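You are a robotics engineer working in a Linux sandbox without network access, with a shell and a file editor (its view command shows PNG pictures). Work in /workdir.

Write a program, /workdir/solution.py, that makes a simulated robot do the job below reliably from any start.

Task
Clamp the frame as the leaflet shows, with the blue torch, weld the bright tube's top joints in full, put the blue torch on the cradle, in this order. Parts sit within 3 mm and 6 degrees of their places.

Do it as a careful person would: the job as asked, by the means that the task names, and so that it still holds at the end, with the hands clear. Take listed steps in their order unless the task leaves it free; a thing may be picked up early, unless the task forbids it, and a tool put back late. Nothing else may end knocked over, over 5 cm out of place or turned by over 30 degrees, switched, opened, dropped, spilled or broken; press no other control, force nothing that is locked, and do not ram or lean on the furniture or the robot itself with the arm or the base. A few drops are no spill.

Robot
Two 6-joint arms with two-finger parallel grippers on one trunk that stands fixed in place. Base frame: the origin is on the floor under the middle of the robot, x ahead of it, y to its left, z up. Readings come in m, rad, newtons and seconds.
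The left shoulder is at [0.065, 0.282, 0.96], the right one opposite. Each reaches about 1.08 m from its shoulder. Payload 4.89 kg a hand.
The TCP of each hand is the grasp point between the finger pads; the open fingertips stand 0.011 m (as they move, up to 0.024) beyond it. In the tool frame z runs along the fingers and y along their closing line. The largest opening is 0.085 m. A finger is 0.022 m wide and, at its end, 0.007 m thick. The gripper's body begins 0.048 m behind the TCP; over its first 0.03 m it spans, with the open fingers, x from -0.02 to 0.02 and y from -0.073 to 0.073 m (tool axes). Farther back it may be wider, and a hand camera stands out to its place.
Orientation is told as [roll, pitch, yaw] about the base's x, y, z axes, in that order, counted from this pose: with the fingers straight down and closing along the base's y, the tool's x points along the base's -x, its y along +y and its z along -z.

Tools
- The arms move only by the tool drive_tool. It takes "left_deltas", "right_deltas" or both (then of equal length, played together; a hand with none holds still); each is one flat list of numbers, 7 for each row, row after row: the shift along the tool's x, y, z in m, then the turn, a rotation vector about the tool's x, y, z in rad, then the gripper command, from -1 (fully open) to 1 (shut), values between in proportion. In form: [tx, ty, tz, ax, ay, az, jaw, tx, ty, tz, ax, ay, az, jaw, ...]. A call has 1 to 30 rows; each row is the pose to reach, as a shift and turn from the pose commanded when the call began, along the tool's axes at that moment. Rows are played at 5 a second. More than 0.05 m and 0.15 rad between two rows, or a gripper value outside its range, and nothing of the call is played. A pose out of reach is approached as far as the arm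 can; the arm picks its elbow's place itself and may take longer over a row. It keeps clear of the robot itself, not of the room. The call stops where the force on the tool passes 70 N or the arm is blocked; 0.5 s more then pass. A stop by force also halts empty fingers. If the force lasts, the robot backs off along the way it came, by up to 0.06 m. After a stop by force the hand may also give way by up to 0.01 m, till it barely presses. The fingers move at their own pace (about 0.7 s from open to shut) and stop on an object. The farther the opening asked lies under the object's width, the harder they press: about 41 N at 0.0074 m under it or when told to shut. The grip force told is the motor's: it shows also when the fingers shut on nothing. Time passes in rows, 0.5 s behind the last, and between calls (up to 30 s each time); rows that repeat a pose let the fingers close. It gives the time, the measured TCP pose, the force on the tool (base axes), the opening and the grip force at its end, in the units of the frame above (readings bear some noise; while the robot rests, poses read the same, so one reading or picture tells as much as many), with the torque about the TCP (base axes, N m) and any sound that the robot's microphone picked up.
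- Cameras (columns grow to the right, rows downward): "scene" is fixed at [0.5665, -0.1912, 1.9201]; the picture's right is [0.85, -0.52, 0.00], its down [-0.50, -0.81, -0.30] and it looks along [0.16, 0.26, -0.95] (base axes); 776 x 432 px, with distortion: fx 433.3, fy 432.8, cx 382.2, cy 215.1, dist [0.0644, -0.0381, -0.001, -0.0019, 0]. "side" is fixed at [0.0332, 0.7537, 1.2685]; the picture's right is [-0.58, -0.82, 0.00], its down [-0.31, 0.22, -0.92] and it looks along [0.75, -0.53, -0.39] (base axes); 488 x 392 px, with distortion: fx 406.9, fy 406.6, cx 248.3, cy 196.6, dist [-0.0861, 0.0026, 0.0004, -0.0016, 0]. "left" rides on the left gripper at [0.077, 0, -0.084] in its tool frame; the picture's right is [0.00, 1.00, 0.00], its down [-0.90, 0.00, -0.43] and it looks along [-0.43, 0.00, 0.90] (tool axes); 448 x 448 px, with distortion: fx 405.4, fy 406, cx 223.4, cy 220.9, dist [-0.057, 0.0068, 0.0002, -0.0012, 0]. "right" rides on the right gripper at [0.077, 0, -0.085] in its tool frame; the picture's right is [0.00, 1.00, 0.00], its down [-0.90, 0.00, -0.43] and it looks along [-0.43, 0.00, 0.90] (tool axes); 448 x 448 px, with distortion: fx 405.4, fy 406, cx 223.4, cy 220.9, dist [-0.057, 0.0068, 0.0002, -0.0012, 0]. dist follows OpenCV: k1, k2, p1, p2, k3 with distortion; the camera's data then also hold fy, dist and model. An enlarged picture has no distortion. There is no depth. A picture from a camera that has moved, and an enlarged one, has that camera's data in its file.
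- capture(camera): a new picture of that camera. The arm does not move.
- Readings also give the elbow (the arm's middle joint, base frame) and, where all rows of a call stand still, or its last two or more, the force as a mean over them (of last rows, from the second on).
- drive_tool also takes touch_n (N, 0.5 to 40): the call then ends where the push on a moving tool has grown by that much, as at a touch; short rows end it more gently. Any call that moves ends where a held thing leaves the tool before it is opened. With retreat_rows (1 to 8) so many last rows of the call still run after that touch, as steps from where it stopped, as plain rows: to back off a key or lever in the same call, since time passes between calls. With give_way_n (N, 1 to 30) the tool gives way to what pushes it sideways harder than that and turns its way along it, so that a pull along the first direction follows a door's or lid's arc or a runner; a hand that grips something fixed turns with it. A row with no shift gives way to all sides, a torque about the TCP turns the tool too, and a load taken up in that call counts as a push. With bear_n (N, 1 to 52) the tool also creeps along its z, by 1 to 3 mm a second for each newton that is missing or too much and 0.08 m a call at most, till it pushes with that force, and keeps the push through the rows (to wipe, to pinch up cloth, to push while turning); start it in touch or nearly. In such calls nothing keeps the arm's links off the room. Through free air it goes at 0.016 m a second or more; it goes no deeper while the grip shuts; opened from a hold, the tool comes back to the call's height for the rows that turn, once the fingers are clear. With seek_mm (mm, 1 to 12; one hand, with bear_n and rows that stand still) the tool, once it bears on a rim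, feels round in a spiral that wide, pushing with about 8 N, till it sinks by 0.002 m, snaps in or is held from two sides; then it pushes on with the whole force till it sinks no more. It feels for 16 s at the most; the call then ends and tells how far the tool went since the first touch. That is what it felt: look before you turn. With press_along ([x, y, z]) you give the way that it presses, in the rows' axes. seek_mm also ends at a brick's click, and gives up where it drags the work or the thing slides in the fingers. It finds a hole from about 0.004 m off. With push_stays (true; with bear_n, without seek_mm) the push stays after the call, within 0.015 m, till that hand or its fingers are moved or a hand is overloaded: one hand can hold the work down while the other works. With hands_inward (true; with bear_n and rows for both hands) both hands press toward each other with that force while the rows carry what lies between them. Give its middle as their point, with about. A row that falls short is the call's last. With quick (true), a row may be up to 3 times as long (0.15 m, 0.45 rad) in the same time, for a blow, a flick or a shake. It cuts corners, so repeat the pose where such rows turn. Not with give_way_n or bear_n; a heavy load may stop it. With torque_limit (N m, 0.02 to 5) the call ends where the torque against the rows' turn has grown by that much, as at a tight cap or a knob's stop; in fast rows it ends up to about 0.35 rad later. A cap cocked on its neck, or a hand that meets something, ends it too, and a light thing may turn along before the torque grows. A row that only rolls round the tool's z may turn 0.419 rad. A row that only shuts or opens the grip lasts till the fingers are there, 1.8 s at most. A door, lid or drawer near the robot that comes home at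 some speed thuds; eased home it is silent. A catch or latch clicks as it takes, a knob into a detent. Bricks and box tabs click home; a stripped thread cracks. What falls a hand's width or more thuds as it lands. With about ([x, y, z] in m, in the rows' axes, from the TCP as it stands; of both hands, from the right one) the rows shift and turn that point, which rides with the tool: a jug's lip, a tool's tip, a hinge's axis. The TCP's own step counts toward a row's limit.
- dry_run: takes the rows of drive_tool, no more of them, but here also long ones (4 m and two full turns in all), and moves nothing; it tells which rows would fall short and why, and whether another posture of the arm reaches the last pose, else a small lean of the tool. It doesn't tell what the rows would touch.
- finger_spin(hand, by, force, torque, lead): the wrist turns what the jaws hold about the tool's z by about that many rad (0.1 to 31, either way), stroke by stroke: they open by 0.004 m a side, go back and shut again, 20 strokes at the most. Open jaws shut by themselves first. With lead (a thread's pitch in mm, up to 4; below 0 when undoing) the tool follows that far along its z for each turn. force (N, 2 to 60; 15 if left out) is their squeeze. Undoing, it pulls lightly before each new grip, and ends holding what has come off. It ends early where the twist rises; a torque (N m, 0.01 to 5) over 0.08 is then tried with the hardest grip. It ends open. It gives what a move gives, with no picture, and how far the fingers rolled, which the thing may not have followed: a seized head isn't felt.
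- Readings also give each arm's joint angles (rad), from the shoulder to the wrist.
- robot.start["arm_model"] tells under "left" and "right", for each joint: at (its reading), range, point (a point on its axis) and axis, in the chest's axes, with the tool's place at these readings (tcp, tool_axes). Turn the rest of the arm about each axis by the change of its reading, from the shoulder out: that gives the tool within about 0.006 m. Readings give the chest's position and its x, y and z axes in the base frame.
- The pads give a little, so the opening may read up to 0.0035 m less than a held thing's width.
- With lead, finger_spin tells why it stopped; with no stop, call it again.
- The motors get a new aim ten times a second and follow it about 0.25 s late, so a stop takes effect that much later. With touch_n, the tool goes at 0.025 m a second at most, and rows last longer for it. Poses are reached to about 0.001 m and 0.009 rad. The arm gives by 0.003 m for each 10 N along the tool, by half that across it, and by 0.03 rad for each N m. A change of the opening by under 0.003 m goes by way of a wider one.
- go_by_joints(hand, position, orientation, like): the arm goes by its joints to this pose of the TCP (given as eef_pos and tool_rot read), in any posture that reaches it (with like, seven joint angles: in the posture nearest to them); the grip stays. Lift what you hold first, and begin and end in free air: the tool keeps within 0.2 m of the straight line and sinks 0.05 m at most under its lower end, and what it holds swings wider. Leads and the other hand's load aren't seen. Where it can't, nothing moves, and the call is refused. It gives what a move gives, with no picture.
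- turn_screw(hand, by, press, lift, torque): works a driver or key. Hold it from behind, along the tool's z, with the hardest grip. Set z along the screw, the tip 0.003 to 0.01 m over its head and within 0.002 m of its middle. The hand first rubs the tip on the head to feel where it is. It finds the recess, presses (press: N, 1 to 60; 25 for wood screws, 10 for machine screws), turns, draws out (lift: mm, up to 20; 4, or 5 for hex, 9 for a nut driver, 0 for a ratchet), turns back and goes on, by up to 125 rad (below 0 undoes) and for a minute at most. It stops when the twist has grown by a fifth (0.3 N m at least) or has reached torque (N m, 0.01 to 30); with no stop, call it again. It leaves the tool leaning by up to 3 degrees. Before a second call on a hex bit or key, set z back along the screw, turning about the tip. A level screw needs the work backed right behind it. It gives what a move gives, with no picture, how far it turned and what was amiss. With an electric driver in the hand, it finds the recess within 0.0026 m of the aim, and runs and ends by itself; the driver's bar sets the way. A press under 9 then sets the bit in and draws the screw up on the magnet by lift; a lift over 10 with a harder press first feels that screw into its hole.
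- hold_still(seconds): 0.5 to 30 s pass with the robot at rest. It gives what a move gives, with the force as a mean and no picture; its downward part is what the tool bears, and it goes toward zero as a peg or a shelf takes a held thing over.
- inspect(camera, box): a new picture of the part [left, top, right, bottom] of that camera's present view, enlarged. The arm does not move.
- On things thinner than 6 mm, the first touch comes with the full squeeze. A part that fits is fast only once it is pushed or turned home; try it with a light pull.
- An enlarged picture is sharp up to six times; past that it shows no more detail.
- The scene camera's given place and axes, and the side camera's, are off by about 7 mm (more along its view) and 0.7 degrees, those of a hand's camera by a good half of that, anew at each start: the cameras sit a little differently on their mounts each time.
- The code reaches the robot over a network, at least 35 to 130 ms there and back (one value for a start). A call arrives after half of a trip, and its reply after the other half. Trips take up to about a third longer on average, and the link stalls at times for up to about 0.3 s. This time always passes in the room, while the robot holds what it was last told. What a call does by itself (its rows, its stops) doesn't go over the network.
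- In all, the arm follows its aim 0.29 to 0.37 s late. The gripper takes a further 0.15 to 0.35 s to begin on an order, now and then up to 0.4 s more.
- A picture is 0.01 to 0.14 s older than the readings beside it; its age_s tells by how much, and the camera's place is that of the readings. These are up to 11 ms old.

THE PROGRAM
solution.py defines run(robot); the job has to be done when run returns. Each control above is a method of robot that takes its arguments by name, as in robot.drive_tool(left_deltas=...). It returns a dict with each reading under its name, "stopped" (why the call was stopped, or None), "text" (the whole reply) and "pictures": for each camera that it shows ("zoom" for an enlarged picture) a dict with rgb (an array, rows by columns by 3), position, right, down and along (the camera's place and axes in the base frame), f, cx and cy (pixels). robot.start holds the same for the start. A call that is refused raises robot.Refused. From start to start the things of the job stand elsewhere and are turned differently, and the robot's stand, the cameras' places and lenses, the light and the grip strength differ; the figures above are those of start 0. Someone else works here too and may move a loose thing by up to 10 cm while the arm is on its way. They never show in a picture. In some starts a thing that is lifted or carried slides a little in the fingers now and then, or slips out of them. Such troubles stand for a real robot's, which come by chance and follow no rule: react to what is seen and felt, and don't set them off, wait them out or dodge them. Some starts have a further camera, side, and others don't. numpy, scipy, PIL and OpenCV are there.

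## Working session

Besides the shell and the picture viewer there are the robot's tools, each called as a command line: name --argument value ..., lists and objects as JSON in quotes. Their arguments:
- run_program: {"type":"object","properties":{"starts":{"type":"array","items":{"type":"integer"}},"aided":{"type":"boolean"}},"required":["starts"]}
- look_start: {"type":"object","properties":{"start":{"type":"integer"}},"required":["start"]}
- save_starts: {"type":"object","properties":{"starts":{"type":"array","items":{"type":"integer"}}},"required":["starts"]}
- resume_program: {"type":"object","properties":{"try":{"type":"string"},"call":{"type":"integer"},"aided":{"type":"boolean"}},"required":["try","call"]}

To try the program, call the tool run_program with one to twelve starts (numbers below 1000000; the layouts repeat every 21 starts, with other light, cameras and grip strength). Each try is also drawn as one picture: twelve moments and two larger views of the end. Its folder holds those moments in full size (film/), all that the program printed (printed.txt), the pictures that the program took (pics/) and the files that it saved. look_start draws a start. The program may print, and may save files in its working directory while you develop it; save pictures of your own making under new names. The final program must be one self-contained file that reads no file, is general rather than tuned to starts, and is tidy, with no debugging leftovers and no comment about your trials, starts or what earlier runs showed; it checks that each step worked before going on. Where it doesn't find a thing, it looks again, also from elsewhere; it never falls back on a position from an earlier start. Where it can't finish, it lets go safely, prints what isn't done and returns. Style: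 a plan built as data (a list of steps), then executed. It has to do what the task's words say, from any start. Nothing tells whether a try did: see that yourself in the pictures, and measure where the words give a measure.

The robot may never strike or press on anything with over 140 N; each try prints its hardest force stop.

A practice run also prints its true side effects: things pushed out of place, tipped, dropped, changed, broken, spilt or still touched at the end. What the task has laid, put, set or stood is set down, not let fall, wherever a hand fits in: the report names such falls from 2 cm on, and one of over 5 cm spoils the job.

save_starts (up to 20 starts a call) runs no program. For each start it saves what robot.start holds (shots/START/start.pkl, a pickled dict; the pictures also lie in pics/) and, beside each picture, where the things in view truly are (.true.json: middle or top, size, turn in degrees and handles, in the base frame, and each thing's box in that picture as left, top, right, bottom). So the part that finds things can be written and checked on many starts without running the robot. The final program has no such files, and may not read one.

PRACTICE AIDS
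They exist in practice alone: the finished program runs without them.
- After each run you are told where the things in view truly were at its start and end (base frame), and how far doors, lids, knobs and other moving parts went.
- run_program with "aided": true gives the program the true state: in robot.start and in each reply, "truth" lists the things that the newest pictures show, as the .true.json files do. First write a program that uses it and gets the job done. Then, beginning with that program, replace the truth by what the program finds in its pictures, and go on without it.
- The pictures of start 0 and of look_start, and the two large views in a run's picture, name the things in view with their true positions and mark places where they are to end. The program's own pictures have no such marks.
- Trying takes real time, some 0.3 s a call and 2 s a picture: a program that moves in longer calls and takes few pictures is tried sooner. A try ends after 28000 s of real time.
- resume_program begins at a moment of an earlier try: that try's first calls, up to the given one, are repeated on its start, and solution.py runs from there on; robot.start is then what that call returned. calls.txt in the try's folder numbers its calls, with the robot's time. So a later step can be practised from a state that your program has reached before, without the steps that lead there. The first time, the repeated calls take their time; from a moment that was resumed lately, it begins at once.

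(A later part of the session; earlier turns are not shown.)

```bash
cd /workdir && cat src/p5_robot.py src/p6_move.py src/p7_survey.py
```

```text
# ------------------------------------------------------------------------------------------- robot

ROWS = 30      # the most that a call takes


class Arms:
    """The robot's arms, in mm and degrees.

    Rows count from the pose last commanded. A free tool hangs a little off that pose, and this sag is made up for;
    so a hand's aim, where the tool is meant to be, is the commanded pose with the sag.
    """

    def __init__(self, robot):
        self.robot, self.readings = robot, robot.start
        self.aims = {hand: self.tool(hand) for hand in HANDS}
        self.sags = {hand: np.eye(4) for hand in HANDS}
        self.asked = {hand: FULL_OPENING for hand in HANDS}
        self.clicks = 0

    def tool(self, hand):
        pose = shift(*1000 * np.array(self.readings[hand + "_eef_pos"]))
        pose[:3, :3] = Rotation.from_euler("xyz", self.readings[hand + "_tool_rot"]).as_matrix() * (-1, 1, -1)
        return pose

    def shoulder(self, hand):
        return 1000 * np.add(self.readings["chest position"], self.robot.start["arm_model"][hand]["point"][0])

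    def force(self, hand):
        return np.array(self.readings[hand + "_ft_force"])

    def opening(self, hand):
        return 1000 * self.readings[hand + "_opening"]

    def drive(self, tracks, **options):
        """Play a pose for each row and hand. Tells whether a touch ended it; any other stop is a setback."""
        while any(tracks.values()):
            count = min(self._rows_for_a_call(hand, track) for hand, track in tracks.items())
            rows = {hand + "_deltas": [float(value) for pose in track[:count] for value in self._row(hand, pose)]
                    for hand, track in tracks.items()}
            self.readings = self.robot.drive_tool(**rows, **options)
            self.clicks += (self.readings.get("heard") or "").count("click")
            stop = self.readings["stopped"] or ("out of reach" in self.readings["text"] and "out of reach")
            for hand, track in tracks.items():
                self._follow(hand, None if stop else track[count - 1])
            if stop and "as much as was asked" in stop:
                return True
            if stop:
                raise Setback(stop)
            tracks = {hand: track[count:] for hand, track in tracks.items()}
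        return False

    def _rows_for_a_call(self, hand, track):
        """Rows give their turn from the call's start, so a call stays under half a turn."""
        return len(list(itertools.takewhile(lambda pose: apart(self.aims[hand], pose)[1] < 165, track[:ROWS])))

    def _row(self, hand, pose):
        six = untwist(self.sags[hand] @ inv(self.aims[hand]) @ pose @ inv(self.sags[hand]))
        return *six[:3] / 1000, *np.radians(six[3:]), 1 - 2 * self.asked[hand] / FULL_OPENING

    def _follow(self, hand, aim):
        """Note a hand's new aim; after a stop there is none, and the commanded pose is the measured one."""
        if aim is None:
            self.aims[hand], self.sags[hand] = self.tool(hand), np.eye(4)
            return
        free = norm(self.force(hand)[:2]) < 2.5 and self.force(hand)[2] < 2
        trace(*(("   off aim", hand, untwist(inv(aim) @ self.tool(hand)), untwist(self.sags[hand]), self.force(hand), self.readings["t"]) if apart(aim, self.tool(hand))[0] > OFF_AIM else ()))
        more = twist(0.7 * free * untwist(inv(aim) @ self.tool(hand)))
        self.aims[hand], self.sags[hand] = aim @ more, self.sags[hand] @ more

    def glide(self, hand, stops, step=15.0, **options):
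        """Go through poses in straight lines, pausing at each."""
        legs = [straight(a, b, step, step / 3) for a, b in zip([self.aims[hand], *stops], stops)]
        return self.drive({hand: [pose for leg in legs for pose in leg + leg[-1:]]}, **options)

    def grip(self, hand, opening):
        self.asked[hand] = float(np.clip(opening, 0, FULL_OPENING))
        self.drive({hand: [self.aims[hand]] * 3})


class Cameras:
    """The hands' cameras and the one overhead, with their mounts as far as they are calibrated."""

    def __init__(self, robot, arms):
        self.robot, self.arms = robot, arms
        self.lenses = {name: robot.start["pictures"][name] for name in (*HANDS, "scene")}
        given = {name: frame(1000 * np.array(lens["position"]), lens["along"], lens["right"])
                 for name, lens in self.lenses.items()}
        self.mounts = {name: inv(self.carrier(name)) @ pose for name, pose in given.items()}

    def carrier(self, name):
        return self.arms.tool(name) if name in HANDS else np.eye(4)

    def view(self, name, body, points=None, margin=0.0):
        """A new picture, enlarged so that it just holds the points with a margin round them."""
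        lens, pose = self.lenses[name], self.carrier(name) @ self.mounts[name]
        size = np.array(np.shape(lens["rgb"])[1::-1])
        middle, half = size / 2, size / 2
        if points is not None:
            local = apply(inv(pose), points)
            depths = np.maximum(local[:, 2:], 20)
            pixels = lens["f"] * local[:, :2] / depths + (lens["cx"], lens["cy"])
            half = size * np.clip(((np.ptp(pixels, axis=0) / 2 + margin * lens["f"] / depths.mean()) / size).max(), 1 / 12, 0.5)
            middle = np.clip((pixels.min(0) + pixels.max(0)) / 2, half, size - half)
        window = np.r_[middle - half, middle + half].round().astype(int).tolist()
        return View(self.robot.inspect(camera=name, box=window)["pictures"]["zoom"], pose, body)


# ------------------------------------------------------------------------------- moving and looking

class Mover:
    """Moves the hands through the cell, clear of all that is known to be in it, and points their cameras."""

    def __init__(self, robot):
        self.arms = Arms(robot)
        self.cameras = Cameras(robot, self.arms)
        self.cell = Cell({hand: self.arms.shoulder(hand) for hand in HANDS})
        self.loads = dict.fromkeys(HANDS)

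    def riding(self, hand):
        """The boxes of a hand and of its load, in the tool frame."""
        boxes, load = hand_boxes(np.clip(self.arms.opening(hand), 0, FULL_OPENING)), self.loads[hand]
        return boxes if load is None else np.concatenate([boxes, load.boxes()])

    def limb(self, hand):
        tool = self.arms.tool(hand)
        return np.concatenate([tool @ self.riding(hand), self.cell.posture(hand, tool).boxes()])

    def obstacles(self, hand, but=None):
        return np.concatenate([self.cell.obstacles(but), grown(self.limb(OTHER[hand]), 4)])

    def try_travel(self, hand, goal):
        """Go to a tool pose by a free way, if there is one."""
        cell, start, load = self.cell, self.arms.aims[hand], self.loads[hand]
        boxes, obstacles = self.riding(hand), self.obstacles(hand)
        way_out, way_in = ([end, *(cell.way_out(hand, end, boxes, obstacles, or_stay=True) or [])] for end in (start, goal))
        way = cell.route(hand, way_out[-1], way_in[-1], boxes, obstacles, load and load.pose)
        if way is None:
            return False
        self.arms.glide(hand, way_out[1:])
        track = []
        for a, b in zip(way, way[1:]):
            roomy = cell.room(hand, cell.leg(hand, a, b, 20), boxes, obstacles, -5).min() > 11
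            leg = cell.leg(hand, a, b, 22 if not roomy else 32 if load else 44)
            track += [*leg, leg[-1], leg[-1]]
        self.arms.drive({hand: track[:-1]})
        self.arms.glide(hand, way_in[-2::-1] if way_in[1:] else [], 10)
        return True

    def travel(self, hand, goal):
        if not self.try_travel(hand, goal):
            raise Setback(f"no free way for the {hand} hand")

    def parking(self, hand):
        return frame(self.cell.shoulders[hand] + (340, SIDE[hand] * 130, 90), -UP, (-1, 0, 0))

    def park(self, *hands):
        """Take hands out of the way of the work and of the camera overhead; tells whether any had to move."""
        away = [hand for hand in hands if apart(self.arms.aims[hand], self.parking(hand))[0] > 10]
        for hand in [hand for hand in away if not self.try_travel(hand, self.parking(hand))]:
            self.travel(hand, self.parking(hand))
        return bool(away)

    def view(self, camera, points=None, margin=0.0):
        tools = {hand: self.arms.tool(hand) for hand in HANDS}
        body = [np.concatenate([tool @ hand_boxes(self.arms.opening(hand)), self.cell.posture(hand, tool).boxes()])
                for hand, tool in tools.items()]
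        return self.cameras.view(camera, np.concatenate(body), points, margin)

    def vantage(self, hand, points, distances, earlier=(), but=None, roll=None):
        """Bring a hand's camera to where it sees the points from another side than the earlier views did."""
        mount, target, start = self.cameras.mounts[hand], points.mean(0), self.arms.aims[hand]
        blockers = np.concatenate([self.cell.obstacles(but), self.limb(OTHER[hand])])
        blockers = blockers[~inside(points, blockers).any(1)]
        tools, costs = self.cell.viewpoints(hand, mount, points, distances, self.riding(hand), self.obstacles(hand), blockers)
        for view in earlier:
            cosines = unit((tools @ mount)[:, :3, 3] - target) @ unit(view.eye - target)
            costs += np.maximum(45 - np.degrees(np.arccos(cosines.clip(-1, 1))), 0) / 7
        rolls = self.cell.posture(hand, tools).roll
        costs += norm(tools[:, :3, 3] - start[:3, 3], axis=1) / 500
        costs += np.abs(rolls - self.cell.posture(hand, start).roll) / 200 if roll is None else np.abs(rolls - roll) / 20
        return any(self.try_travel(hand, tool) for tool in tools[np.argsort(costs)[:6]])


# --------------------------------------------------------------------------------- knowing the cell

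STOCK = {NEST: 4, BEAM: 2, TUBE: 1, TORCH: 1}
WORKTOP = ((-245, 270), (-560, 640))      # the part of the table on which parts are looked for
ON_A_LEVEL = (4, 3, 0.1, 0.05, 0.05, 1.5)   # the slack of a bar that lies flat, in its own axes


class Surveyor(Mover):
    """Finds the fixture and the things around it."""

    def in_bench(self, points):
        return apply(self.cell.bench, points)

    def blockers(self, but=None):
        """What may hide a part from a camera."""
        return np.concatenate([self.cell.bench @ grown(PLATE[None], -1), self.cell.obstacles(but)[3:]])

    def yellow(self, but=None):
        nests = [part.boxes() for part in self.cell.loose + self.cell.fitted if part.kind is NEST and part is not but]
        return np.concatenate([grown(self.cell.cradle_boxes(), 4), *nests])

    def looks(self):
        """Views of the worktop, each with its camera: from overhead first, then from the hands, held high."""
        self.park(*HANDS)
        yield "scene", self.view("scene")
        for hand in HANDS:
            for y in (140, 400):
                if self.try_travel(hand, self.cell.bench @ frame((-170, SIDE[hand] * y, 360), -UP, (-1, 0, 0))):
                    yield hand, self.view(hand)
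            self.park(hand)

    def find_fixture(self):
        """Find the plate, and the leaflet and the cradle beside it; calibrate all cameras by the plate's holes."""
        cell = self.cell
        found = next(filter(None, (find_holes(view, WITHIN_REACH, 450) for _, view in self.looks())), None)
        if found is None:
            raise Setback("the fixture plate is not in sight")
        cell.bench = found[2]
        self.find_leaflet()
        self.find_cradle()
        sightings = self.sight_holes("scene", 60)
        for hand in HANDS:
            earlier = []
            for roll in (-10, -100, 0, 90, -60, 50):
                if len(earlier) < 4 and self.vantage(hand, self.in_bench(HOLES), (300, 340), earlier, roll=roll):
                    new = self.sight_holes(hand, 25)
                    earlier += [view for _, view, _, _ in new]
                    sightings += new
            self.park(hand)
        if len(sightings) < 6:
            raise Setback("the cameras do not see the plate's holes")
        bench, corrections, error = calibrate(sightings, cell.bench)
        trace("calibration", len(sightings), error, untwist(bench), {k: untwist(v) for k, v in corrections.items()})
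        if error > 0.5 or not set(HANDS) <= set(corrections):
            raise Setback("the cameras do not agree on the plate's holes")
        for camera, correction in corrections.items():
            self.cameras.mounts[camera] = self.cameras.mounts[camera] @ correction
        cell.leaflet, cell.bench = bench @ inv(cell.bench) @ cell.leaflet, bench
        self.find_cradle()

    def find_leaflet(self):
        for _, view in self.looks():
            foot, clear = leaflet_foot(Chart([view], self.cell.bench @ shift(z=TABLE_Z), (125, 440), (-200, 640), 2.0))
            trace("leaflet", clear, untwist(inv(self.cell.bench) @ foot))
            if clear > 0.5:
                self.cell.leaflet = foot @ LEAFLET
                return
        raise Setback("the leaflet's stand is not in sight")

    def find_cradle(self):
        """The cradle stands under the torch, which lies on it at first."""
        cell = self.cell
        for camera, view in self.looks():
            pose = torch_from_above(Chart([view], cell.bench @ shift(z=CRADLE_HEIGHT), *WORKTOP, 2.0), cell.leaflet)
            if pose is not None:
                view = self.view(camera, Part(TORCH, pose).corners(), 30)
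                found = search([view], TORCH.shape, pose, cell.leaflet, (4, 3, 0.1, 0.1, 0.1, 1.5), pose)
                trace("cradle", camera, found.support, untwist(inv(cell.bench) @ pose), untwist(inv(cell.bench) @ found.pose))
                if found.support > 0.4:
                    cell.cradle = found.pose
                    cell.loose = [Part(TORCH, found.pose, 1.0)]
                    return
        raise Setback("the torch is not in sight")

    def sight_holes(self, camera, margin):
        view = self.view(camera, self.in_bench(HOLES), margin)
        found = find_holes(view, self.cell.bench, 170)
        return [] if found is None else [(camera, view, *found[:2])]

    def overhead_views(self):
        self.park(*HANDS)
        return [self.view("scene", self.in_bench([(x, y + dy, TABLE_Z) for x in WORKTOP[0] for dy in (-205, 205)]))
                for y in (-355, 40, 435)]

    def missing(self, kind):
        return STOCK[kind] - sum(part.kind is kind for part in self.cell.loose + self.cell.fitted)

    def survey(self):
        """Bring the list of loose parts up to date; what the camera overhead misses, the hands look for."""
        cell, views = self.cell, self.overhead_views()
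        cell.loose = [part for part in cell.loose if not self.has_moved(part, clearest(views, part.centre))]
        self.spot(views)
        if any(map(self.missing, STOCK)):
            for camera, view in self.looks():
                if camera in HANDS:
                    self.spot([view])

    def has_moved(self, part, view):
        """Whether a view shows that a part is not where it was."""
        blockers = self.blockers(part)
        if view.shows(part.corners(), blockers).mean() < 0.3:
            return False
        found = fit([view], part.kind.shape, part.pose, blockers, (1, 1, 0.5, 1, 1, 1), reaches=(1.5, 1, 0.8))
        trace("   unmoved", part.kind.name, round(found.support, 2), round(found.length), untwist(inv(part.pose) @ found.pose))
        return found.support < 0.5 or apart(found.pose, part.pose)[0] > 1.5 + part.doubt

    def spot(self, views):
        """Add the missing parts that the views show to the list."""
        chart = Chart(views, self.cell.bench @ shift(z=TABLE_Z + 25), *WORKTOP, 1.5)
        for kind, spot in ((TORCH, self.spot_torch), (NEST, self.spot_nest), (TUBE, self.spot_bar), (BEAM, self.spot_bar)):
            while self.missing(kind) and (part := spot(views, chart, kind)):
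                self.cell.loose.append(part)

    def on_ground(self, views, point, height):
        """The clearest view of a charted point, and where its ray is at a height over the table or the plate."""
        view = clearest(views, point)
        over_plate = inside(point[None], self.cell.bench @ grown(PLATE[None], 2) @ np.diag([1, 1, 9, 1])).any()
        return view, view.on_level(view.project(point), self.cell.bench[2, 3] + height + (0 if over_plate else TABLE_Z))

    def spot_torch(self, views, chart, kind):
        pose = torch_from_above(chart, self.cell.leaflet)
        if pose is None:
            return None
        view, middle = self.on_ground(views, apply(pose, HANDLE_MIDDLE), 16.5)
        cradled = apply(self.cell.cradle, HANDLE_MIDDLE)
        if norm(view.on_level(view.project(middle), cradled[2]) - cradled) < 12:
            return Part(kind, self.cell.cradle, 3.0)
        return Part(kind, shift(*middle - apply(pose, HANDLE_MIDDLE)) @ pose, 30.0)

    def spot_nest(self, views, chart, kind):
        point, share = yellowest(chart, np.concatenate([grown(self.yellow(), 3), self.cell.bench @ BACKDROP, self.cell.leaflet]))
        if share < 0.25:
            return None
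        view, point = self.on_ground(views, point, 21)
        found, merit = find_nest([view], point, self.blockers(), self.yellow(), ON_ITS_PINS, (6, 6, 1, 2, 2, 15))
        trace("   nest", apply(inv(self.cell.bench), point), round(share, 2), round(found.support, 2), round(merit, 2))
        return Part(kind, found.pose, 3.0)

    def spot_bar(self, views, chart, kind):
        best = (0.15, None)
        for score, pose in bar_poses(chart, kind, grown(self.cell.obstacles()[2:], 2), 4):
            if score > best[0]:
                view, centre = self.on_ground(views, pose[:3, 3], 12.5)
                pose[:3, 3] = centre
                found = search([view], kind.shape, pose, self.blockers(), ON_A_LEVEL, pose)
                trace("  ", kind.name, apply(inv(self.cell.bench), found.pose[:3, 3]), round(score, 2), round(found.support, 2), round(found.length))
                best = max(best, (score * found.support, Part(kind, found.pose, 2.0)), key=lambda option: option[0])
        return best[1]

    def close_views(self, part, hand):
        """Two views of a part from different sides."""
        views, points = [], part.corners()
        for hand in (hand, OTHER[hand]):
            for _ in range(2):
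                if len(views) < 2 and self.vantage(hand, points, part.kind.ranges, views, part):
                    views.append(self.view(hand, points, 45))
        if not views:
            raise Setback(f"no camera gets to see the {part.kind.name}")
        return views

    def examine(self, part):
        """Measure a loose part, and those next to it, from close by."""
        hand = "left" if part.centre[1] > 0 else "right"
        self.park(OTHER[hand])
        views, blockers = self.close_views(part, hand), self.blockers(part)
        found = None
        for found in self.guesses(part, views, blockers):
            trace("   examine", part.kind.name, round(found.support, 2), round(found.length), untwist(inv(part.pose) @ found.pose), apply(inv(self.cell.bench), found.pose[:3, 3]))
            if found.support > 0.55:
                break
        else:
            self.cell.loose.remove(part)
            raise Setback(f"the {part.kind.name} is not where it was seen")
        part.pose, part.doubt = found.pose, 0.5
        for other in self.cell.loose:
            if other.doubt > 1 and all(view.shows(other.corners()).mean() > 0.7 for view in views):
                found = fit(views, other.kind.shape, other.pose, self.blockers(other), (2, 2, 2, 3, 3, 3))
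                if found.support > 0.6:
                    other.pose, other.doubt = found.pose, 1.0

    def guesses(self, part, views, blockers):
        """Fits of a part, with ever fewer assumptions on how it lies."""
        if part.kind is NEST:
            for attitudes in (ON_ITS_PINS, ANY_WAY_UP):
                yield find_nest(views, part.centre, blockers, self.yellow(part), attitudes, (6, 6, 9, 15, 15, 15))[0]
        elif part.kind is TORCH:
            yield search(views, TORCH.shape, self.cell.cradle, blockers, (2, 2, 1, 0.1, 0.1, 0.5), self.cell.cradle)
            yield search(views, TORCH.shape, part.pose, blockers, (2, 2, 3, 4, 3, 1), part.pose)
        else:
            yield search(views, part.kind.shape, part.pose, blockers, ON_A_LEVEL, part.pose)
            yield find_propped_bar(views, part.kind, part.pose, blockers, self.cameras.mounts["scene"][:3, 3])


def clearest(views, point):
    """The view that has a point nearest to its middle."""
    return min(views, key=lambda view: np.abs(view.project(point) / view.size - 0.5).max() + hidden(view.eye, point[None], view.body)[0])
```

```bash
cd /workdir && cat src/p8_fit.py src/p8a_clamp.py src/p99_plan.py
```

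```text
# ------------------------------------------------------------------------------- loading the fixture

IN_THE_PADS = ((4, 0.5, 4, 0.7, 6, 0.7), (10, 0.5, 8, 0.7, 14, 0.7))      # a held part's slack, firm and slid, in the tool's axes


class Fitter(Surveyor):
    """Takes the loose parts and seats them."""

    def seat(self, kind, place):
        """Bring a part to its place, by way of the table where no one grasp does it."""
        cell, goal = self.cell, self.cell.bench @ place
        for _ in range(5):
            if any(np.allclose(part.pose, goal) for part in cell.fitted):
                return
            self.survey()
            parts = sorted((part for part in cell.loose if part.kind is kind), key=lambda part: cell.effort(part, goal))
            if not parts:
                raise Setback(f"no loose {kind.name} is in sight")
            for part in parts:
                self.examine(part)
                if self.accept(part, goal):
                    return
                transfer = cell.next_transfer(part, part.pose, goal)
                if transfer:
                    break
            else:
                self.slide_free(parts, goal)
                continue
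            trace("  transfer", transfer.hand, "final" if transfer.final else "stage", round(transfer.cost, 1), transfer.width, transfer.opening, untwist(transfer.grasp))
            self.pick(part, transfer)
            part = self.put(transfer.hand, transfer.target, transfer.final)
            if transfer.final and self.check(part, goal):
                return
        raise Setback(f"the {kind.name} does not get to its place")

    def check_frame(self, seats):
        """Look at the fitted bars once more, and seat again any that has been pushed from its place."""
        self.park(*HANDS)
        for part in [part for part in self.cell.fitted if part.kind is not NEST]:
            if self.has_moved(part, self.view("scene", part.corners(), 25)):
                self.cell.fitted.remove(part)
                self.cell.loose.append(Part(part.kind, part.pose, 2.0))
        for kind, place in seats:
            self.seat(kind, place)

    def accept(self, part, goal):
        """Count a part as fitted if it sits in its place."""
        if not any(np.all(np.less(apart(part.pose @ symmetry, goal), (2.2, 4))) for symmetry in part.kind.symmetries):
            return False
        self.cell.loose.remove(part)
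        self.cell.fitted.append(Part(part.kind, goal))
        return True

    def check(self, part, goal):
        views = [self.view(hand, part.corners(), 20) for hand in HANDS if norm(self.arms.aims[hand][:3, 3] - part.centre) < 450]
        found = fit(views, part.kind.shape, goal, self.blockers(part), (1.5, 1.5, 1.5, 0.2, 1, 1), goal)
        trace("  check", round(found.support, 2), round(found.length), untwist(inv(part.pose) @ found.pose))
        part.pose = found.pose
        return found.support > 0.45 and self.accept(part, goal)

    def slide_free(self, parts, goal):
        """Drag or push one of the parts over the table to where a hand can lift it."""
        cell, arms = self.cell, self.arms
        for part in parts:
            slide = cell.slide(part, goal)
            if slide:
                hand, opening, way_in, tools, end = slide
                trace("  slide", hand, opening, untwist(inv(cell.bench) @ part.pose), untwist(inv(cell.bench) @ end), untwist(inv(part.pose) @ way_in[-1]))
                self.approach(hand, opening, way_in, part)
                cell.loose.remove(part)
                arms.grip(hand, 0)
                blocked = arms.drive({hand: tools + tools[-1:]}, touch_n=20)
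                trace("  slid over", blocked, arms.opening(hand), arms.force(hand))
                arms.grip(hand, opening)
                arms.glide(hand, [shift(*4 * unit((tools[0] - tools[-1])[:3, 3])) @ arms.aims[hand]])
                cell.loose.append(Part(part.kind, part.pose if blocked else end, 3.0))
                if blocked:
                    raise Setback(f"the {part.kind.name} does not slide")
                return
        raise Setback(f"no hand can take a {parts[0].kind.name}")

    def approach(self, hand, opening, way_in, part=None):
        """Go in gently; where it is for a loose part, after a last look that this is still there."""
        self.park(OTHER[hand])
        self.arms.grip(hand, opening)
        self.travel(hand, way_in[0])
        if part and self.has_moved(part, self.view(hand, part.corners(), 15)):
            self.cell.loose.remove(part)
            raise Setback(f"the {part.kind.name} has moved")
        if self.arms.glide(hand, way_in[1:], 5, touch_n=8):
            self.arms.glide(hand, way_in[:1], 8)
            raise Setback("the hand met something on its way in")

    def pick(self, part, transfer):
        hand, arms = transfer.hand, self.arms
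        way_in, way_out = self.cell.pick_ways(part, transfer)
        self.approach(hand, transfer.opening, [*way_in, transfer.source @ transfer.grasp], part)
        arms.grip(hand, 0)
        trace("  grip", arms.opening(hand), arms.force(hand), arms.readings[hand + "_wrist_torque"], untwist(inv(transfer.source @ transfer.grasp) @ arms.tool(hand)))
        self.cell.loose.remove(part)
        if not -3.5 < arms.opening(hand) - transfer.width < 4:
            arms.grip(hand, transfer.opening)
            arms.glide(hand, way_in[::-1])
            raise Setback(f"the fingers did not close well on the {part.kind.name}")
        self.loads[hand] = Part(part.kind, inv(transfer.grasp))
        if arms.glide(hand, way_out[:1], 4, touch_n=25):
            raise Setback(f"the {part.kind.name} does not come up")
        arms.glide(hand, way_out[1:])

    def measure_load(self, hand, helped):
        """See how a part sits in the fingers, with the other hand's camera too if it is to be helped."""
        load = self.loads[hand]
        for slack in IN_THE_PADS:
            held = Part(load.kind, self.arms.tool(hand) @ load.pose)
            views = [self.view(hand, held.corners(), 15)]
            if helped and self.vantage(OTHER[hand], held.corners(), load.kind.ranges, views):
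                views.append(self.view(OTHER[hand], held.corners(), 35))
            tool = self.arms.tool(hand)
            found = max((method(views, load.kind.shape, held.pose, self.blockers(), slack, tool) for method in (fit, search)),
                        key=lambda found: found.support)
            trace("  load", len(views), round(found.support, 2), round(found.length), untwist(inv(tool) @ found.pose @ inv(load.pose)), found.spread)
            if found.support > 0.42:
                load.pose = inv(tool) @ found.pose
                if load.kind is TORCH:      # flat pads hold it midway between them and square to their closing line
                    load.pose = frame(*(load.pose[:3, column] * (1, 0, 1) for column in (3, 2, 0)))
                return
        raise Setback(f"the {load.kind.name} is not seen in the fingers")

    def hover(self, hand, target):
        """Hold the load over a target; tells whether that can be done as it sits in the fingers."""
        tool = target @ inv(self.loads[hand].pose)
        way = self.cell.place_way(hand, tool, self.riding(hand), self.obstacles(hand), 0.0)
        if way is None:
            return self.park(OTHER[hand]) and self.hover(hand, target)
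        if np.any(np.greater(apart(self.arms.aims[hand], way[-1]), (14, 12))):
            if not self.try_travel(hand, way[0]):
                return False
            way = way[1:]
        if way:
            self.arms.glide(hand, way[-1:] if len(way) > 2 else way)
        return True

    def put(self, hand, target, precisely):
        """Set the load down at the target and let go of it."""
        arms, load = self.arms, self.loads[hand]
        for _ in range(3):
            if not self.hover(hand, target):
                break
            self.measure_load(hand, precisely)
            if not self.hover(hand, target):
                break
            tool = target @ inv(load.pose)
            if self.lower(hand, tool, load.kind.entry) < (1.5 if precisely and load.kind is not TORCH else 5):
                return self.release(hand)
            arms.glide(hand, [shift(z=HOVER) @ tool])
        raise Setback(f"the {load.kind.name} cannot be put in its place as it is held")

    def lower(self, hand, tool, entry):
        """Go down till the load bears, and tell how far short of the tool pose that is."""
        arms = self.arms
        arms.glide(hand, [shift(z=entry) @ tool], 6)
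        trace("  above", untwist(arms.tool(hand) @ inv(tool))[3:], arms.tool(hand)[:3, 3] - tool[:3, 3], arms.force(hand))
        touched = arms.glide(hand, [shift(z=-6) @ tool], 3, touch_n=9)
        trace("  lowered", touched, untwist(arms.tool(hand) @ inv(tool))[3:], arms.tool(hand)[:3, 3] - tool[:3, 3], arms.force(hand), arms.readings[hand + "_wrist_torque"])
        if not touched:
            arms.glide(hand, [arms.tool(hand)])
        return arms.tool(hand)[2, 3] - tool[2, 3]

    def release(self, hand):
        arms, load = self.arms, self.loads[hand]
        part = Part(load.kind, arms.tool(hand) @ load.pose, 0.5)
        self.loads[hand] = None
        self.cell.loose.append(part)
        arms.grip(hand, arms.opening(hand) + RELEASE_PLAY)
        arms.glide(hand, [shift(z=HOVER) @ arms.aims[hand]], 8)
        return part

    def put_aside(self, hand):
        """Set the load down at a free place that suits the way it is held."""
        cell, load = self.cell, self.loads[hand]
        self.park(OTHER[hand])
        for rest in load.kind.rests:
            places, room = cell.resting_places(load, rest)
            places = np.concatenate([places @ symmetry for symmetry in load.kind.symmetries])
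            tools = places @ inv(load.pose)
            costs = (cell.ease(hand, tools) - np.tile(room, len(load.kind.symmetries)) / 25
                     + norm(tools[:, :3, 3] - self.arms.aims[hand][:3, 3], axis=1) / 300
                     + np.abs(cell.posture(hand, tools).roll) / 200)
            for index in np.argsort(costs)[:60:5]:
                if np.isfinite(costs[index]) and self.hover(hand, places[index]):
                    self.lower(hand, shift(z=-8) @ tools[index], HOVER)
                    self.release(hand)
                    return
        raise Setback(f"no place to put the {load.kind.name} down")

    def free_hands(self):
        """Forget a load that has slipped out, and put down one that an earlier attempt left in a hand; keep the torch."""
        for hand, load in self.loads.items():
            if load and self.arms.opening(hand) < 2:
                self.loads[hand] = None
            elif load and load.kind is not TORCH:
                self.put_aside(hand)


# ------------------------------------------------------------------------------------------- clamps

class Clamper(Fitter):
    """Shuts the toggle clamps."""

    def see_lever(self, side):
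        """Measure how far a lever leans by the middle of its red handle, from overhead or else from close by."""
        cell, leans = self.cell, np.arange(LEVER_SHUT - 8, LEVER_OPEN + 8, 0.5)
        swing = np.array([apply(cell.bench @ lever_pose(side, lean), LEVER_HANDLE) for lean in leans])
        self.park(*HANDS)
        for camera in ("scene", *HANDS):
            if camera == "scene" or self.vantage(camera, swing[::10], (300, 360)):
                view = self.view(camera, swing, 45)
                scale = view.pixel_size(swing.mean(0))
                for pixels in patches(view.image, RED)[:3]:
                    misses = norm(view.project(swing) - pixels.mean(0), axis=1) * scale
                    trace("   lever", side, camera, len(pixels) * scale ** 2, misses.min(), leans[misses.argmin()])
                    if len(pixels) * scale ** 2 > 120 and misses.min() < 7:
                        cell.levers[side] = leans[misses.argmin()]
                        return cell.levers[side]
        raise Setback("the lever is not in sight")

    def clamp(self, side):
        """Take a lever by its handle and swing it over till it is seen to stay upright; it clicks as it latches."""
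        cell, arms, clicks = self.cell, self.arms, self.arms.clicks
        for _ in range(3):
            lean = self.see_lever(side)
            if lean < LEVER_SHUT + (12 if arms.clicks > clicks else 4):
                cell.levers[side] = LEVER_SHUT
                return
            way = cell.lever_way(side)
            if way is None:
                raise Setback("no hand can swing the lever")
            hand, grasp, way_in = way
            self.approach(hand, LEVER_OPENING, way_in)
            arms.grip(hand, 0)
            trace("  lever grip", hand, untwist(grasp), arms.opening(hand), arms.force(hand))
            try:
                swing = [cell.bench @ lever_pose(side, passing) @ grasp for passing in np.linspace(lean, LEVER_SHUT - 2.5, 28)]
                arms.drive({hand: swing[1:] + swing[-1:] * 2}, touch_n=40)
                trace("  swung", arms.force(hand), arms.clicks)
            finally:
                cell.levers[side] = -untwist(inv(cell.bench @ lever_pose(side, 0)) @ arms.tool(hand) @ inv(grasp))[3]
                arms.grip(hand, LEVER_OPENING)
        raise Setback("the clamp does not stay shut")


# -------------------------------------------------------------------------------------------- plan

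LOADING = [
    ("seat the far left nest", Fitter.seat, NEST, shift(75, 75)),
    ("seat the far right nest", Fitter.seat, NEST, shift(75, -75)),
    ("seat the near left nest", Fitter.seat, NEST, shift(-75, 75) @ turn("z", 180)),
    ("seat the near right nest", Fitter.seat, NEST, shift(-75, -75) @ turn("z", 180)),
    ("lay the right beam in its nests", Fitter.seat, BEAM, shift(0, -75, 18.5)),
    ("lay the left beam in its nests", Fitter.seat, BEAM, shift(0, 75, 18.5)),
    ("lay the bright tube in its saddles", Fitter.seat, TUBE, shift(TUBE_X, 0, 18.5) @ turn("z", 90)),
]
PLAN = [
    ("find the fixture", Surveyor.find_fixture),
    *LOADING,
    ("check the frame", Fitter.check_frame, [step[2:] for step in LOADING]),
    ("shut the right clamp", Clamper.clamp, -1),
    ("shut the left clamp", Clamper.clamp, 1),
    ("take the torch", Welder.take_torch),
    ("weld the left joint", Welder.weld, 1),
    ("weld the right joint", Welder.weld, -1),
    ("lay the torch on its cradle", Welder.put_torch_back),
]
ATTEMPTS = 6


def carry_out(job, title, action, *arguments):
    """Try a step till it works; tells whether it did."""
    for _ in range(ATTEMPTS):
        try:
            job.free_hands()
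            action(job, *arguments)
            return True
        except (Setback, job.arms.robot.Refused) as setback:
            print(f"{title}: {setback}")
    return False


def run(robot):
    job = Welder(robot)
    for number, step in enumerate(PLAN):
        if not carry_out(job, *step):
            carry_out(job, "let go", Welder.let_go)
            print("Not done: " + "; ".join(title for title, *_ in PLAN[number:]))
            return
```

```bash
cd /workdir && cat src/p8b_weld.py; cat dev/main.py dev/log.py
```

```text
# ------------------------------------------------------------------------------------------ welding

TRAVEL_STEP = 1.24      # the nozzle's way in a row of 0.2 s
RUN_IN, RUN_OUT = 2.2, 3.8      # how far the arc goes before and after a bare stretch
CLEAR, TOUCHING, PRESSED = 25.0, -3.0, -15.0        # heights of the fingertips' aim over the trigger
CLICK_DELAY = 0.4       # in rows, from the fingertips' touch to the click
GIVE = 5.3      # by how much the torch yields to a finger that clicks it


class Welder(Clamper):
    """Works the torch: one hand holds it and the other clicks its trigger."""

    def __init__(self, robot):
        super().__init__(robot)
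        self.begun = set()      # the joints on which an arc has been struck

    def holder(self):
        return next((hand for hand in HANDS if self.loads[hand]), None)

    def burning(self):
        return self.arms.clicks % 2 == 1

    def loose_torch(self):
        self.survey()
        torch = next((part for part in self.cell.loose if part.kind is TORCH), None)
        if torch is None:
            raise Setback("the torch is not in sight")
        self.examine(torch)
        return torch

    def take_torch(self):
        """Lift the torch off its cradle; from here on each click switches it."""
        if not self.holder():
            torch = self.loose_torch()
            self.arms.clicks = 0
            if apart(torch.pose, self.cell.cradle)[0] < 6:
                self.cell.cradle = torch.pose
            self.lift_torch(torch)

    def lift_torch(self, torch):
        transfer = self.cell.torch_transfer(torch)
        if transfer is None:
            raise Setback("no hand can take the torch")
        trace("  torch transfer", transfer.hand, transfer.cost, untwist(transfer.grasp), untwist(inv(transfer.lying) @ transfer.source))
        self.pick(torch, transfer)

    def held_torch(self):
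        """The hand that holds the torch, switched off; a torch that lies loose is taken up first."""
        if not self.holder():
            self.lift_torch(self.loose_torch())
        hand = self.holder()
        if self.burning():
            self.switch_off(hand, self.take_aim(hand, -1)[1])
        return hand

    def weld(self, side):
        """Weld a joint, and then whatever stretch of it the pictures show to be bare."""
        hand = self.held_torch()
        for _ in range(4):
            bare, brown = self.see_joint(hand, side) if side in self.begun else ([(-JOINT_HALF, JOINT_HALF)], False)
            if brown and not bare:
                print("Not done: a sound weld; part of this bead is dull brown, which no further pass mends")
            if not bare:
                return
            self.lay_bead(hand, side, bare[0][0] - RUN_IN, bare[0][1] + RUN_OUT)
        raise Setback("the joint is not covered")

    def take_aim(self, hand, side):
        """Hold the torch over a joint, measure its nozzle and bring the other hand over the trigger.

        Tells the nozzle's stance, the pressing hand's pose on the torch and how the torch looks from its own hand.
        """
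        cell, other, load = self.cell, OTHER[hand], self.loads[hand]
        for measured in (False, True):
            _, stance, press = cell.weld_way(hand, load.pose, side)
            if stance is None:
                self.hang_up(hand)
                raise Setback("the joint is out of reach as the torch is held")
            self.park(other)
            torch = cell.torch_over(side, stance, -JOINT_HALF, AIMING_HEIGHT)
            self.travel(hand, torch @ inv(load.pose))
            if not measured:
                look = self.measure_nozzle(hand)
        self.arms.grip(other, 0)
        self.travel(other, torch @ shift(z=CLEAR) @ press)
        return stance, press, look

    def measure_nozzle(self, hand):
        other, load = OTHER[hand], self.loads[hand]
        look = self.view(hand)
        self.measure_load(hand, True)
        tool = self.arms.tool(hand)
        nozzle = apply(tool @ load.pose, NOZZLE_CORNERS)
        views = [self.view(other, nozzle, 12)]
        if self.vantage(other, nozzle, (190, 240, 300), views):
            views.append(self.view(other, nozzle, 12))
        found = fit([look, *views], TORCH.shape, tool @ load.pose, self.blockers(), (1.5, 0.7, 1.5, 0.5, 0.7, 0.5), tool, (2, 1.5, 1, 0.8))
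        trace("  nozzle", len(views), round(found.support, 2), untwist(inv(tool @ load.pose @ NOZZLE) @ found.pose @ NOZZLE))
        if found.support < 0.5:
            raise Setback("the nozzle is not seen clearly")
        load.pose = inv(tool) @ found.pose
        return look

    def both_rows(self, hand, press, torches, fingers):
        """Rows for the two hands from the torch's poses and the fingertips' heights over its trigger."""
        torches = [torch @ shift(z=GIVE * (finger <= PRESSED)) for torch, finger in zip(torches, fingers)]
        return {hand: [torch @ inv(self.loads[hand].pose) for torch in torches],
                OTHER[hand]: [torch @ shift(z=finger) @ press for torch, finger in zip(torches, fingers)]}

    def lay_bead(self, hand, side, start, end):
        """Click the torch on, travel from start to end along a joint, click it off and lift it, all in one call."""
        cell, arms, load = self.cell, self.arms, self.loads[hand]
        stance, press, look = self.take_aim(hand, side)
        count = max(round((end - start) / TRAVEL_STEP), 5)
        places = (start + end) / 2 + (np.arange(count + 6) - count / 2 - CLICK_DELAY) * TRAVEL_STEP
        heights = STANDOFF + np.r_[np.zeros(count + 4), 10, AIMING_HEIGHT - STANDOFF]
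        torches = [cell.torch_over(side, stance, *place) for place in zip(places, heights)]
        click = [TOUCHING, PRESSED, PRESSED, TOUCHING]
        descent = straight(cell.torch_over(side, stance, -JOINT_HALF, AIMING_HEIGHT), torches[0], 6)
        arms.drive(self.both_rows(hand, press, descent + torches[:1] * 2, [CLEAR] * (len(descent) + 2)))
        slid = turn_in_pads(look, self.view(hand), TORCH.shape, arms.tool(hand), load.pose)
        trace("  slid", slid)
        if abs(slid) > 2:
            arms.drive(self.both_rows(hand, press, descent[::-1], [CLEAR] * len(descent)))
            raise Setback("the torch has slid in the fingers")
        if abs(slid) > 0.7:
            load.pose = turn("y", slid) @ load.pose
        arms.drive(self.both_rows(hand, press, torches[:1] * 6, np.linspace(CLEAR, TOUCHING, 6)))
        trace("  start", apply(inv(cell.bench @ joint_frame(side)) @ arms.tool(hand) @ self.loads[hand].pose, NOZZLE[:3, 3]), places[0], untwist(stance), arms.force(OTHER[hand]))
        self.begun.add(side)
        arms.drive(self.both_rows(hand, press, torches[1:], (click + [2] * (count - 4) + click + [6, CLEAR])[1:]))
        trace("  passed", arms.clicks, turn_in_pads(look, self.view(hand), TORCH.shape, arms.tool(hand), load.pose))
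        self.switch_off(hand, press)

    def switch_off(self, hand, press):
        for depth in (PRESSED, PRESSED - 4, PRESSED - 8):
            if self.burning():
                torch = self.arms.aims[hand] @ self.loads[hand].pose
                self.arms.drive(self.both_rows(hand, press, [torch] * 7, [10, TOUCHING, depth, depth, TOUCHING, 10, CLEAR]))
        if self.burning():
            raise Setback("the torch does not click off")

    def see_joint(self, hand, side):
        """Draw the torch back, and judge the bead on a joint through the other hand's camera."""
        other, joint = OTHER[hand], self.cell.bench @ joint_frame(side)
        self.park(other)
        back = -unit((self.arms.aims[hand] @ self.loads[hand].pose)[:3, 0] * (1, 1, 0))
        any(self.try_travel(hand, shift(*80 * back + rise * UP) @ self.arms.aims[hand]) for rise in (20, 60, 100))
        points, views = apply(joint, list(itertools.product((-14, 14), (-5, 5), (0.5,)))), []
        while len(views) < 3 and self.vantage(other, points, (200, 250, 300), views):
            views.append(self.view(other, points, 14))
            if views[-1].shows(points, self.limb(hand)).all():
                trace("  bead", side, judge_bead(views[-1], joint), views[-1].number)
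                return judge_bead(views[-1], joint)
        raise Setback("no camera gets to see the joint")

    def hang_up(self, hand):
        """Lay the torch on its cradle and let go of it."""
        cell, load = self.cell, self.loads[hand]
        self.park(OTHER[hand])
        for target in (TORCH.rocked(cell.cradle, skew) for skew in SQUARE + SLIGHT):
            if self.hover(hand, target):
                return self.put(hand, target, True)
        raise Setback("the cradle is out of reach as the torch is held")

    def put_torch_back(self):
        for _ in range(3):
            if self.holder() or self.burning():
                self.hang_up(self.held_torch())
            torch = self.loose_torch()
            trace("  torch on cradle", untwist(inv(self.cell.cradle) @ torch.pose))
            if np.all(np.less(apart(torch.pose, self.cell.cradle), (4, 6))):
                self.park(*HANDS)
                return
            self.lift_torch(torch)
        raise Setback("the torch does not get to its place")

    def let_go(self):
        if self.holder():
            self.hang_up(self.held_torch())
        self.park(*HANDS)


import base64, copy
STATES = {}
KINDS = {k.name: k for k in STOCK}
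def snapshot(job):
    c = job.cell; P = lambda p: p and (p.kind.name, p.pose, p.doubt)
    return dict(shoulders=c.shoulders, bench=c.bench, leaflet=c.leaflet, levers=dict(c.levers), cradle=c.cradle, loose=[P(p) for p in c.loose], fitted=[P(p) for p in c.fitted],
                loads={h: P(p) for h, p in job.loads.items()}, aims=dict(job.arms.aims), sags=dict(job.arms.sags), clicks=job.arms.clicks, asked=dict(job.arms.asked), mounts=dict(job.cameras.mounts),
                lenses={n: dict(f=l["f"], cx=l["cx"], cy=l["cy"], rgb=np.zeros(np.shape(l["rgb"])[:2] + (0,))) for n, l in job.cameras.lenses.items()},
                readings={k: v for k, v in job.arms.readings.items() if k not in ("pictures", "truth")}, extra={k: copy.deepcopy(v) for k, v in vars(job).items() if k not in ("arms", "cameras", "cell", "loads")})
def restore(cls, robot, S):
    job = cls.__new__(cls); P = lambda p: p and Part(KINDS[p[0]], p[1], p[2])
    job.arms = a = Arms.__new__(Arms); a.robot, a.readings, a.aims, a.asked = robot, S["readings"], S["aims"], S["asked"]
    a.clicks = S.get("clicks", 0); job.begun = set(); a.sags = S.get("sags") or {h: np.eye(4) for h in HANDS}
    job.cameras = k = Cameras.__new__(Cameras); k.robot, k.arms, k.lenses, k.mounts = robot, a, S["lenses"], S["mounts"]
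    job.cell = c = Cell(S["shoulders"]); c.bench, c.leaflet, c.levers, c.cradle = (S[n] for n in ("bench", "leaflet", "levers", "cradle"))
    c.loose, c.fitted = [P(p) for p in S["loose"]], [P(p) for p in S["fitted"]]; job.loads = {h: P(p) for h, p in S["loads"].items()}
    if "torch" in S: c.cradle = c.bench @ shift(80, -370, 59) @ turn("z", 90); c.loose.append(Part(TORCH, c.cradle, 1.0))
    vars(job).update(S["extra"]); return job
def mark(job, n, tag):
    STATES[n] = dict(snapshot(job), calls=job.arms.robot.calls); TAG[0] = tag; trace("==", n, tag, "call", job.arms.robot.calls, "view", len(LOG), job.arms.robot.t)
JOB = [c for c in list(globals().values()) if isinstance(c, type) and issubclass(c, Mover)][-1]
def run(robot):
    spy = Spy(robot); t0 = time.time(); first = 0
    if "RESUMES" in globals():
        first, S = pickle.loads(base64.b64decode(min(RESUMES, key=lambda r: abs(r[0] - robot.start["t"]))[1])); job = restore(JOB, spy, S); spy.calls = S.get("calls", 0)
    else: job = JOB(spy)
    try:
        if "experiment" in globals(): experiment(job)
        else:
          for number, step in list(enumerate(PLAN))[first:globals().get("LAST_STEP")]:
            STATES[number] = dict(snapshot(job), calls=spy.calls); TAG[0] = step[0]
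            trace("== %d %s   call %d view %d t %.0f real %.0f" % (number, step[0], spy.calls, len(LOG), spy.t, time.time() - t0))
            if not carry_out(job, *step): print("NOT DONE"); break
          else: STATES[number + 1] = dict(snapshot(job), calls=spy.calls); print("== end   call %d t %.0f real %.0f" % (spy.calls, spy.t, time.time() - t0))
    except Exception:
        trace(traceback.format_exc()); builtins.print(traceback.format_exc()[-300:])
    save_log(); pickle.dump(STATES, open("states.pkl", "wb"))


import pickle, time, traceback
np.set_printoptions(precision=2, suppress=True, linewidth=200)
import builtins
TRACE = []
def trace(*a): a and TRACE.append(" ".join(str(round(x, 2) if isinstance(x, float) else x) for x in a))
def print(*a): trace(*a); builtins.print(*a)
OFF_AIM = 1.8
LOG = []; TAG = [""]; TRUTH = {}
class Spy:
    "records truth and the time"
    def __init__(s, robot): s.r = robot; s.start = robot.start; s.Refused = robot.Refused; s.truth = robot.start.get("truth"); s.t = 0; s.calls = 0
    def __getattr__(s, name):
        def call(**kw):
            r = getattr(s.r, name)(**kw); s.calls += 1
            if r.get("truth"): s.truth = r["truth"]
            if "t" in r: s.t = r["t"]
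            odd = [x for x in r["text"].split("\n") if not x.startswith(("left_", "right_", "t:", "chest")) and "joints allow" not in x and x.strip()]
            if name != "inspect" and odd and not (len(odd) == 1 and "as much as was asked" in odd[0]): trace("   [%s t=%s]" % (name, s.t), " | ".join(odd)[:400])
            return r
        return call
_view = Mover.view
def view(self, camera, points=None, margin=0.0):
    v = _view(self, camera, points, margin)
    LOG.append(dict(tag=TAG[0], camera=camera, rgb=cv2.imencode(".png", v.image.astype(np.uint8))[1], f=v.focal, cx=v.centre[0] + .5, cy=v.centre[1] + .5, pose=v.pose, body=v.body,
                    truth=self.arms.robot.truth, tools={h: self.arms.tool(h) for h in HANDS}, openings={h: self.arms.opening(h) for h in HANDS}, bench=self.cell.bench, t=self.arms.robot.t,
                    loose=[(p.kind.name, p.pose, p.doubt) for p in self.cell.loose], fitted=[(p.kind.name, p.pose, p.doubt) for p in self.cell.fitted],
                    loads={h: p and (p.kind.name, p.pose) for h, p in self.loads.items()}, points=points, levers=dict(self.cell.levers)))
    v.number = len(LOG) - 1
    return v
Mover.view = view
def save_log(): open("trace.txt", "w").write("\n".join(TRACE) + "\n"); pickle.dump(LOG, open("log.pkl", "wb"))
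def true_pose(t):
    T = shift(*np.array(t["centre"]) * 1000)
    if t["name"] == "yellow nest": return T @ turn("z", t["yaw"] - 90) @ shift(-2.95, 0, -4.5), NEST
    return T @ shift(z=0.5) @ turn("z", t["yaw"]), BEAM if t["name"] == "dark beam" else TUBE
```

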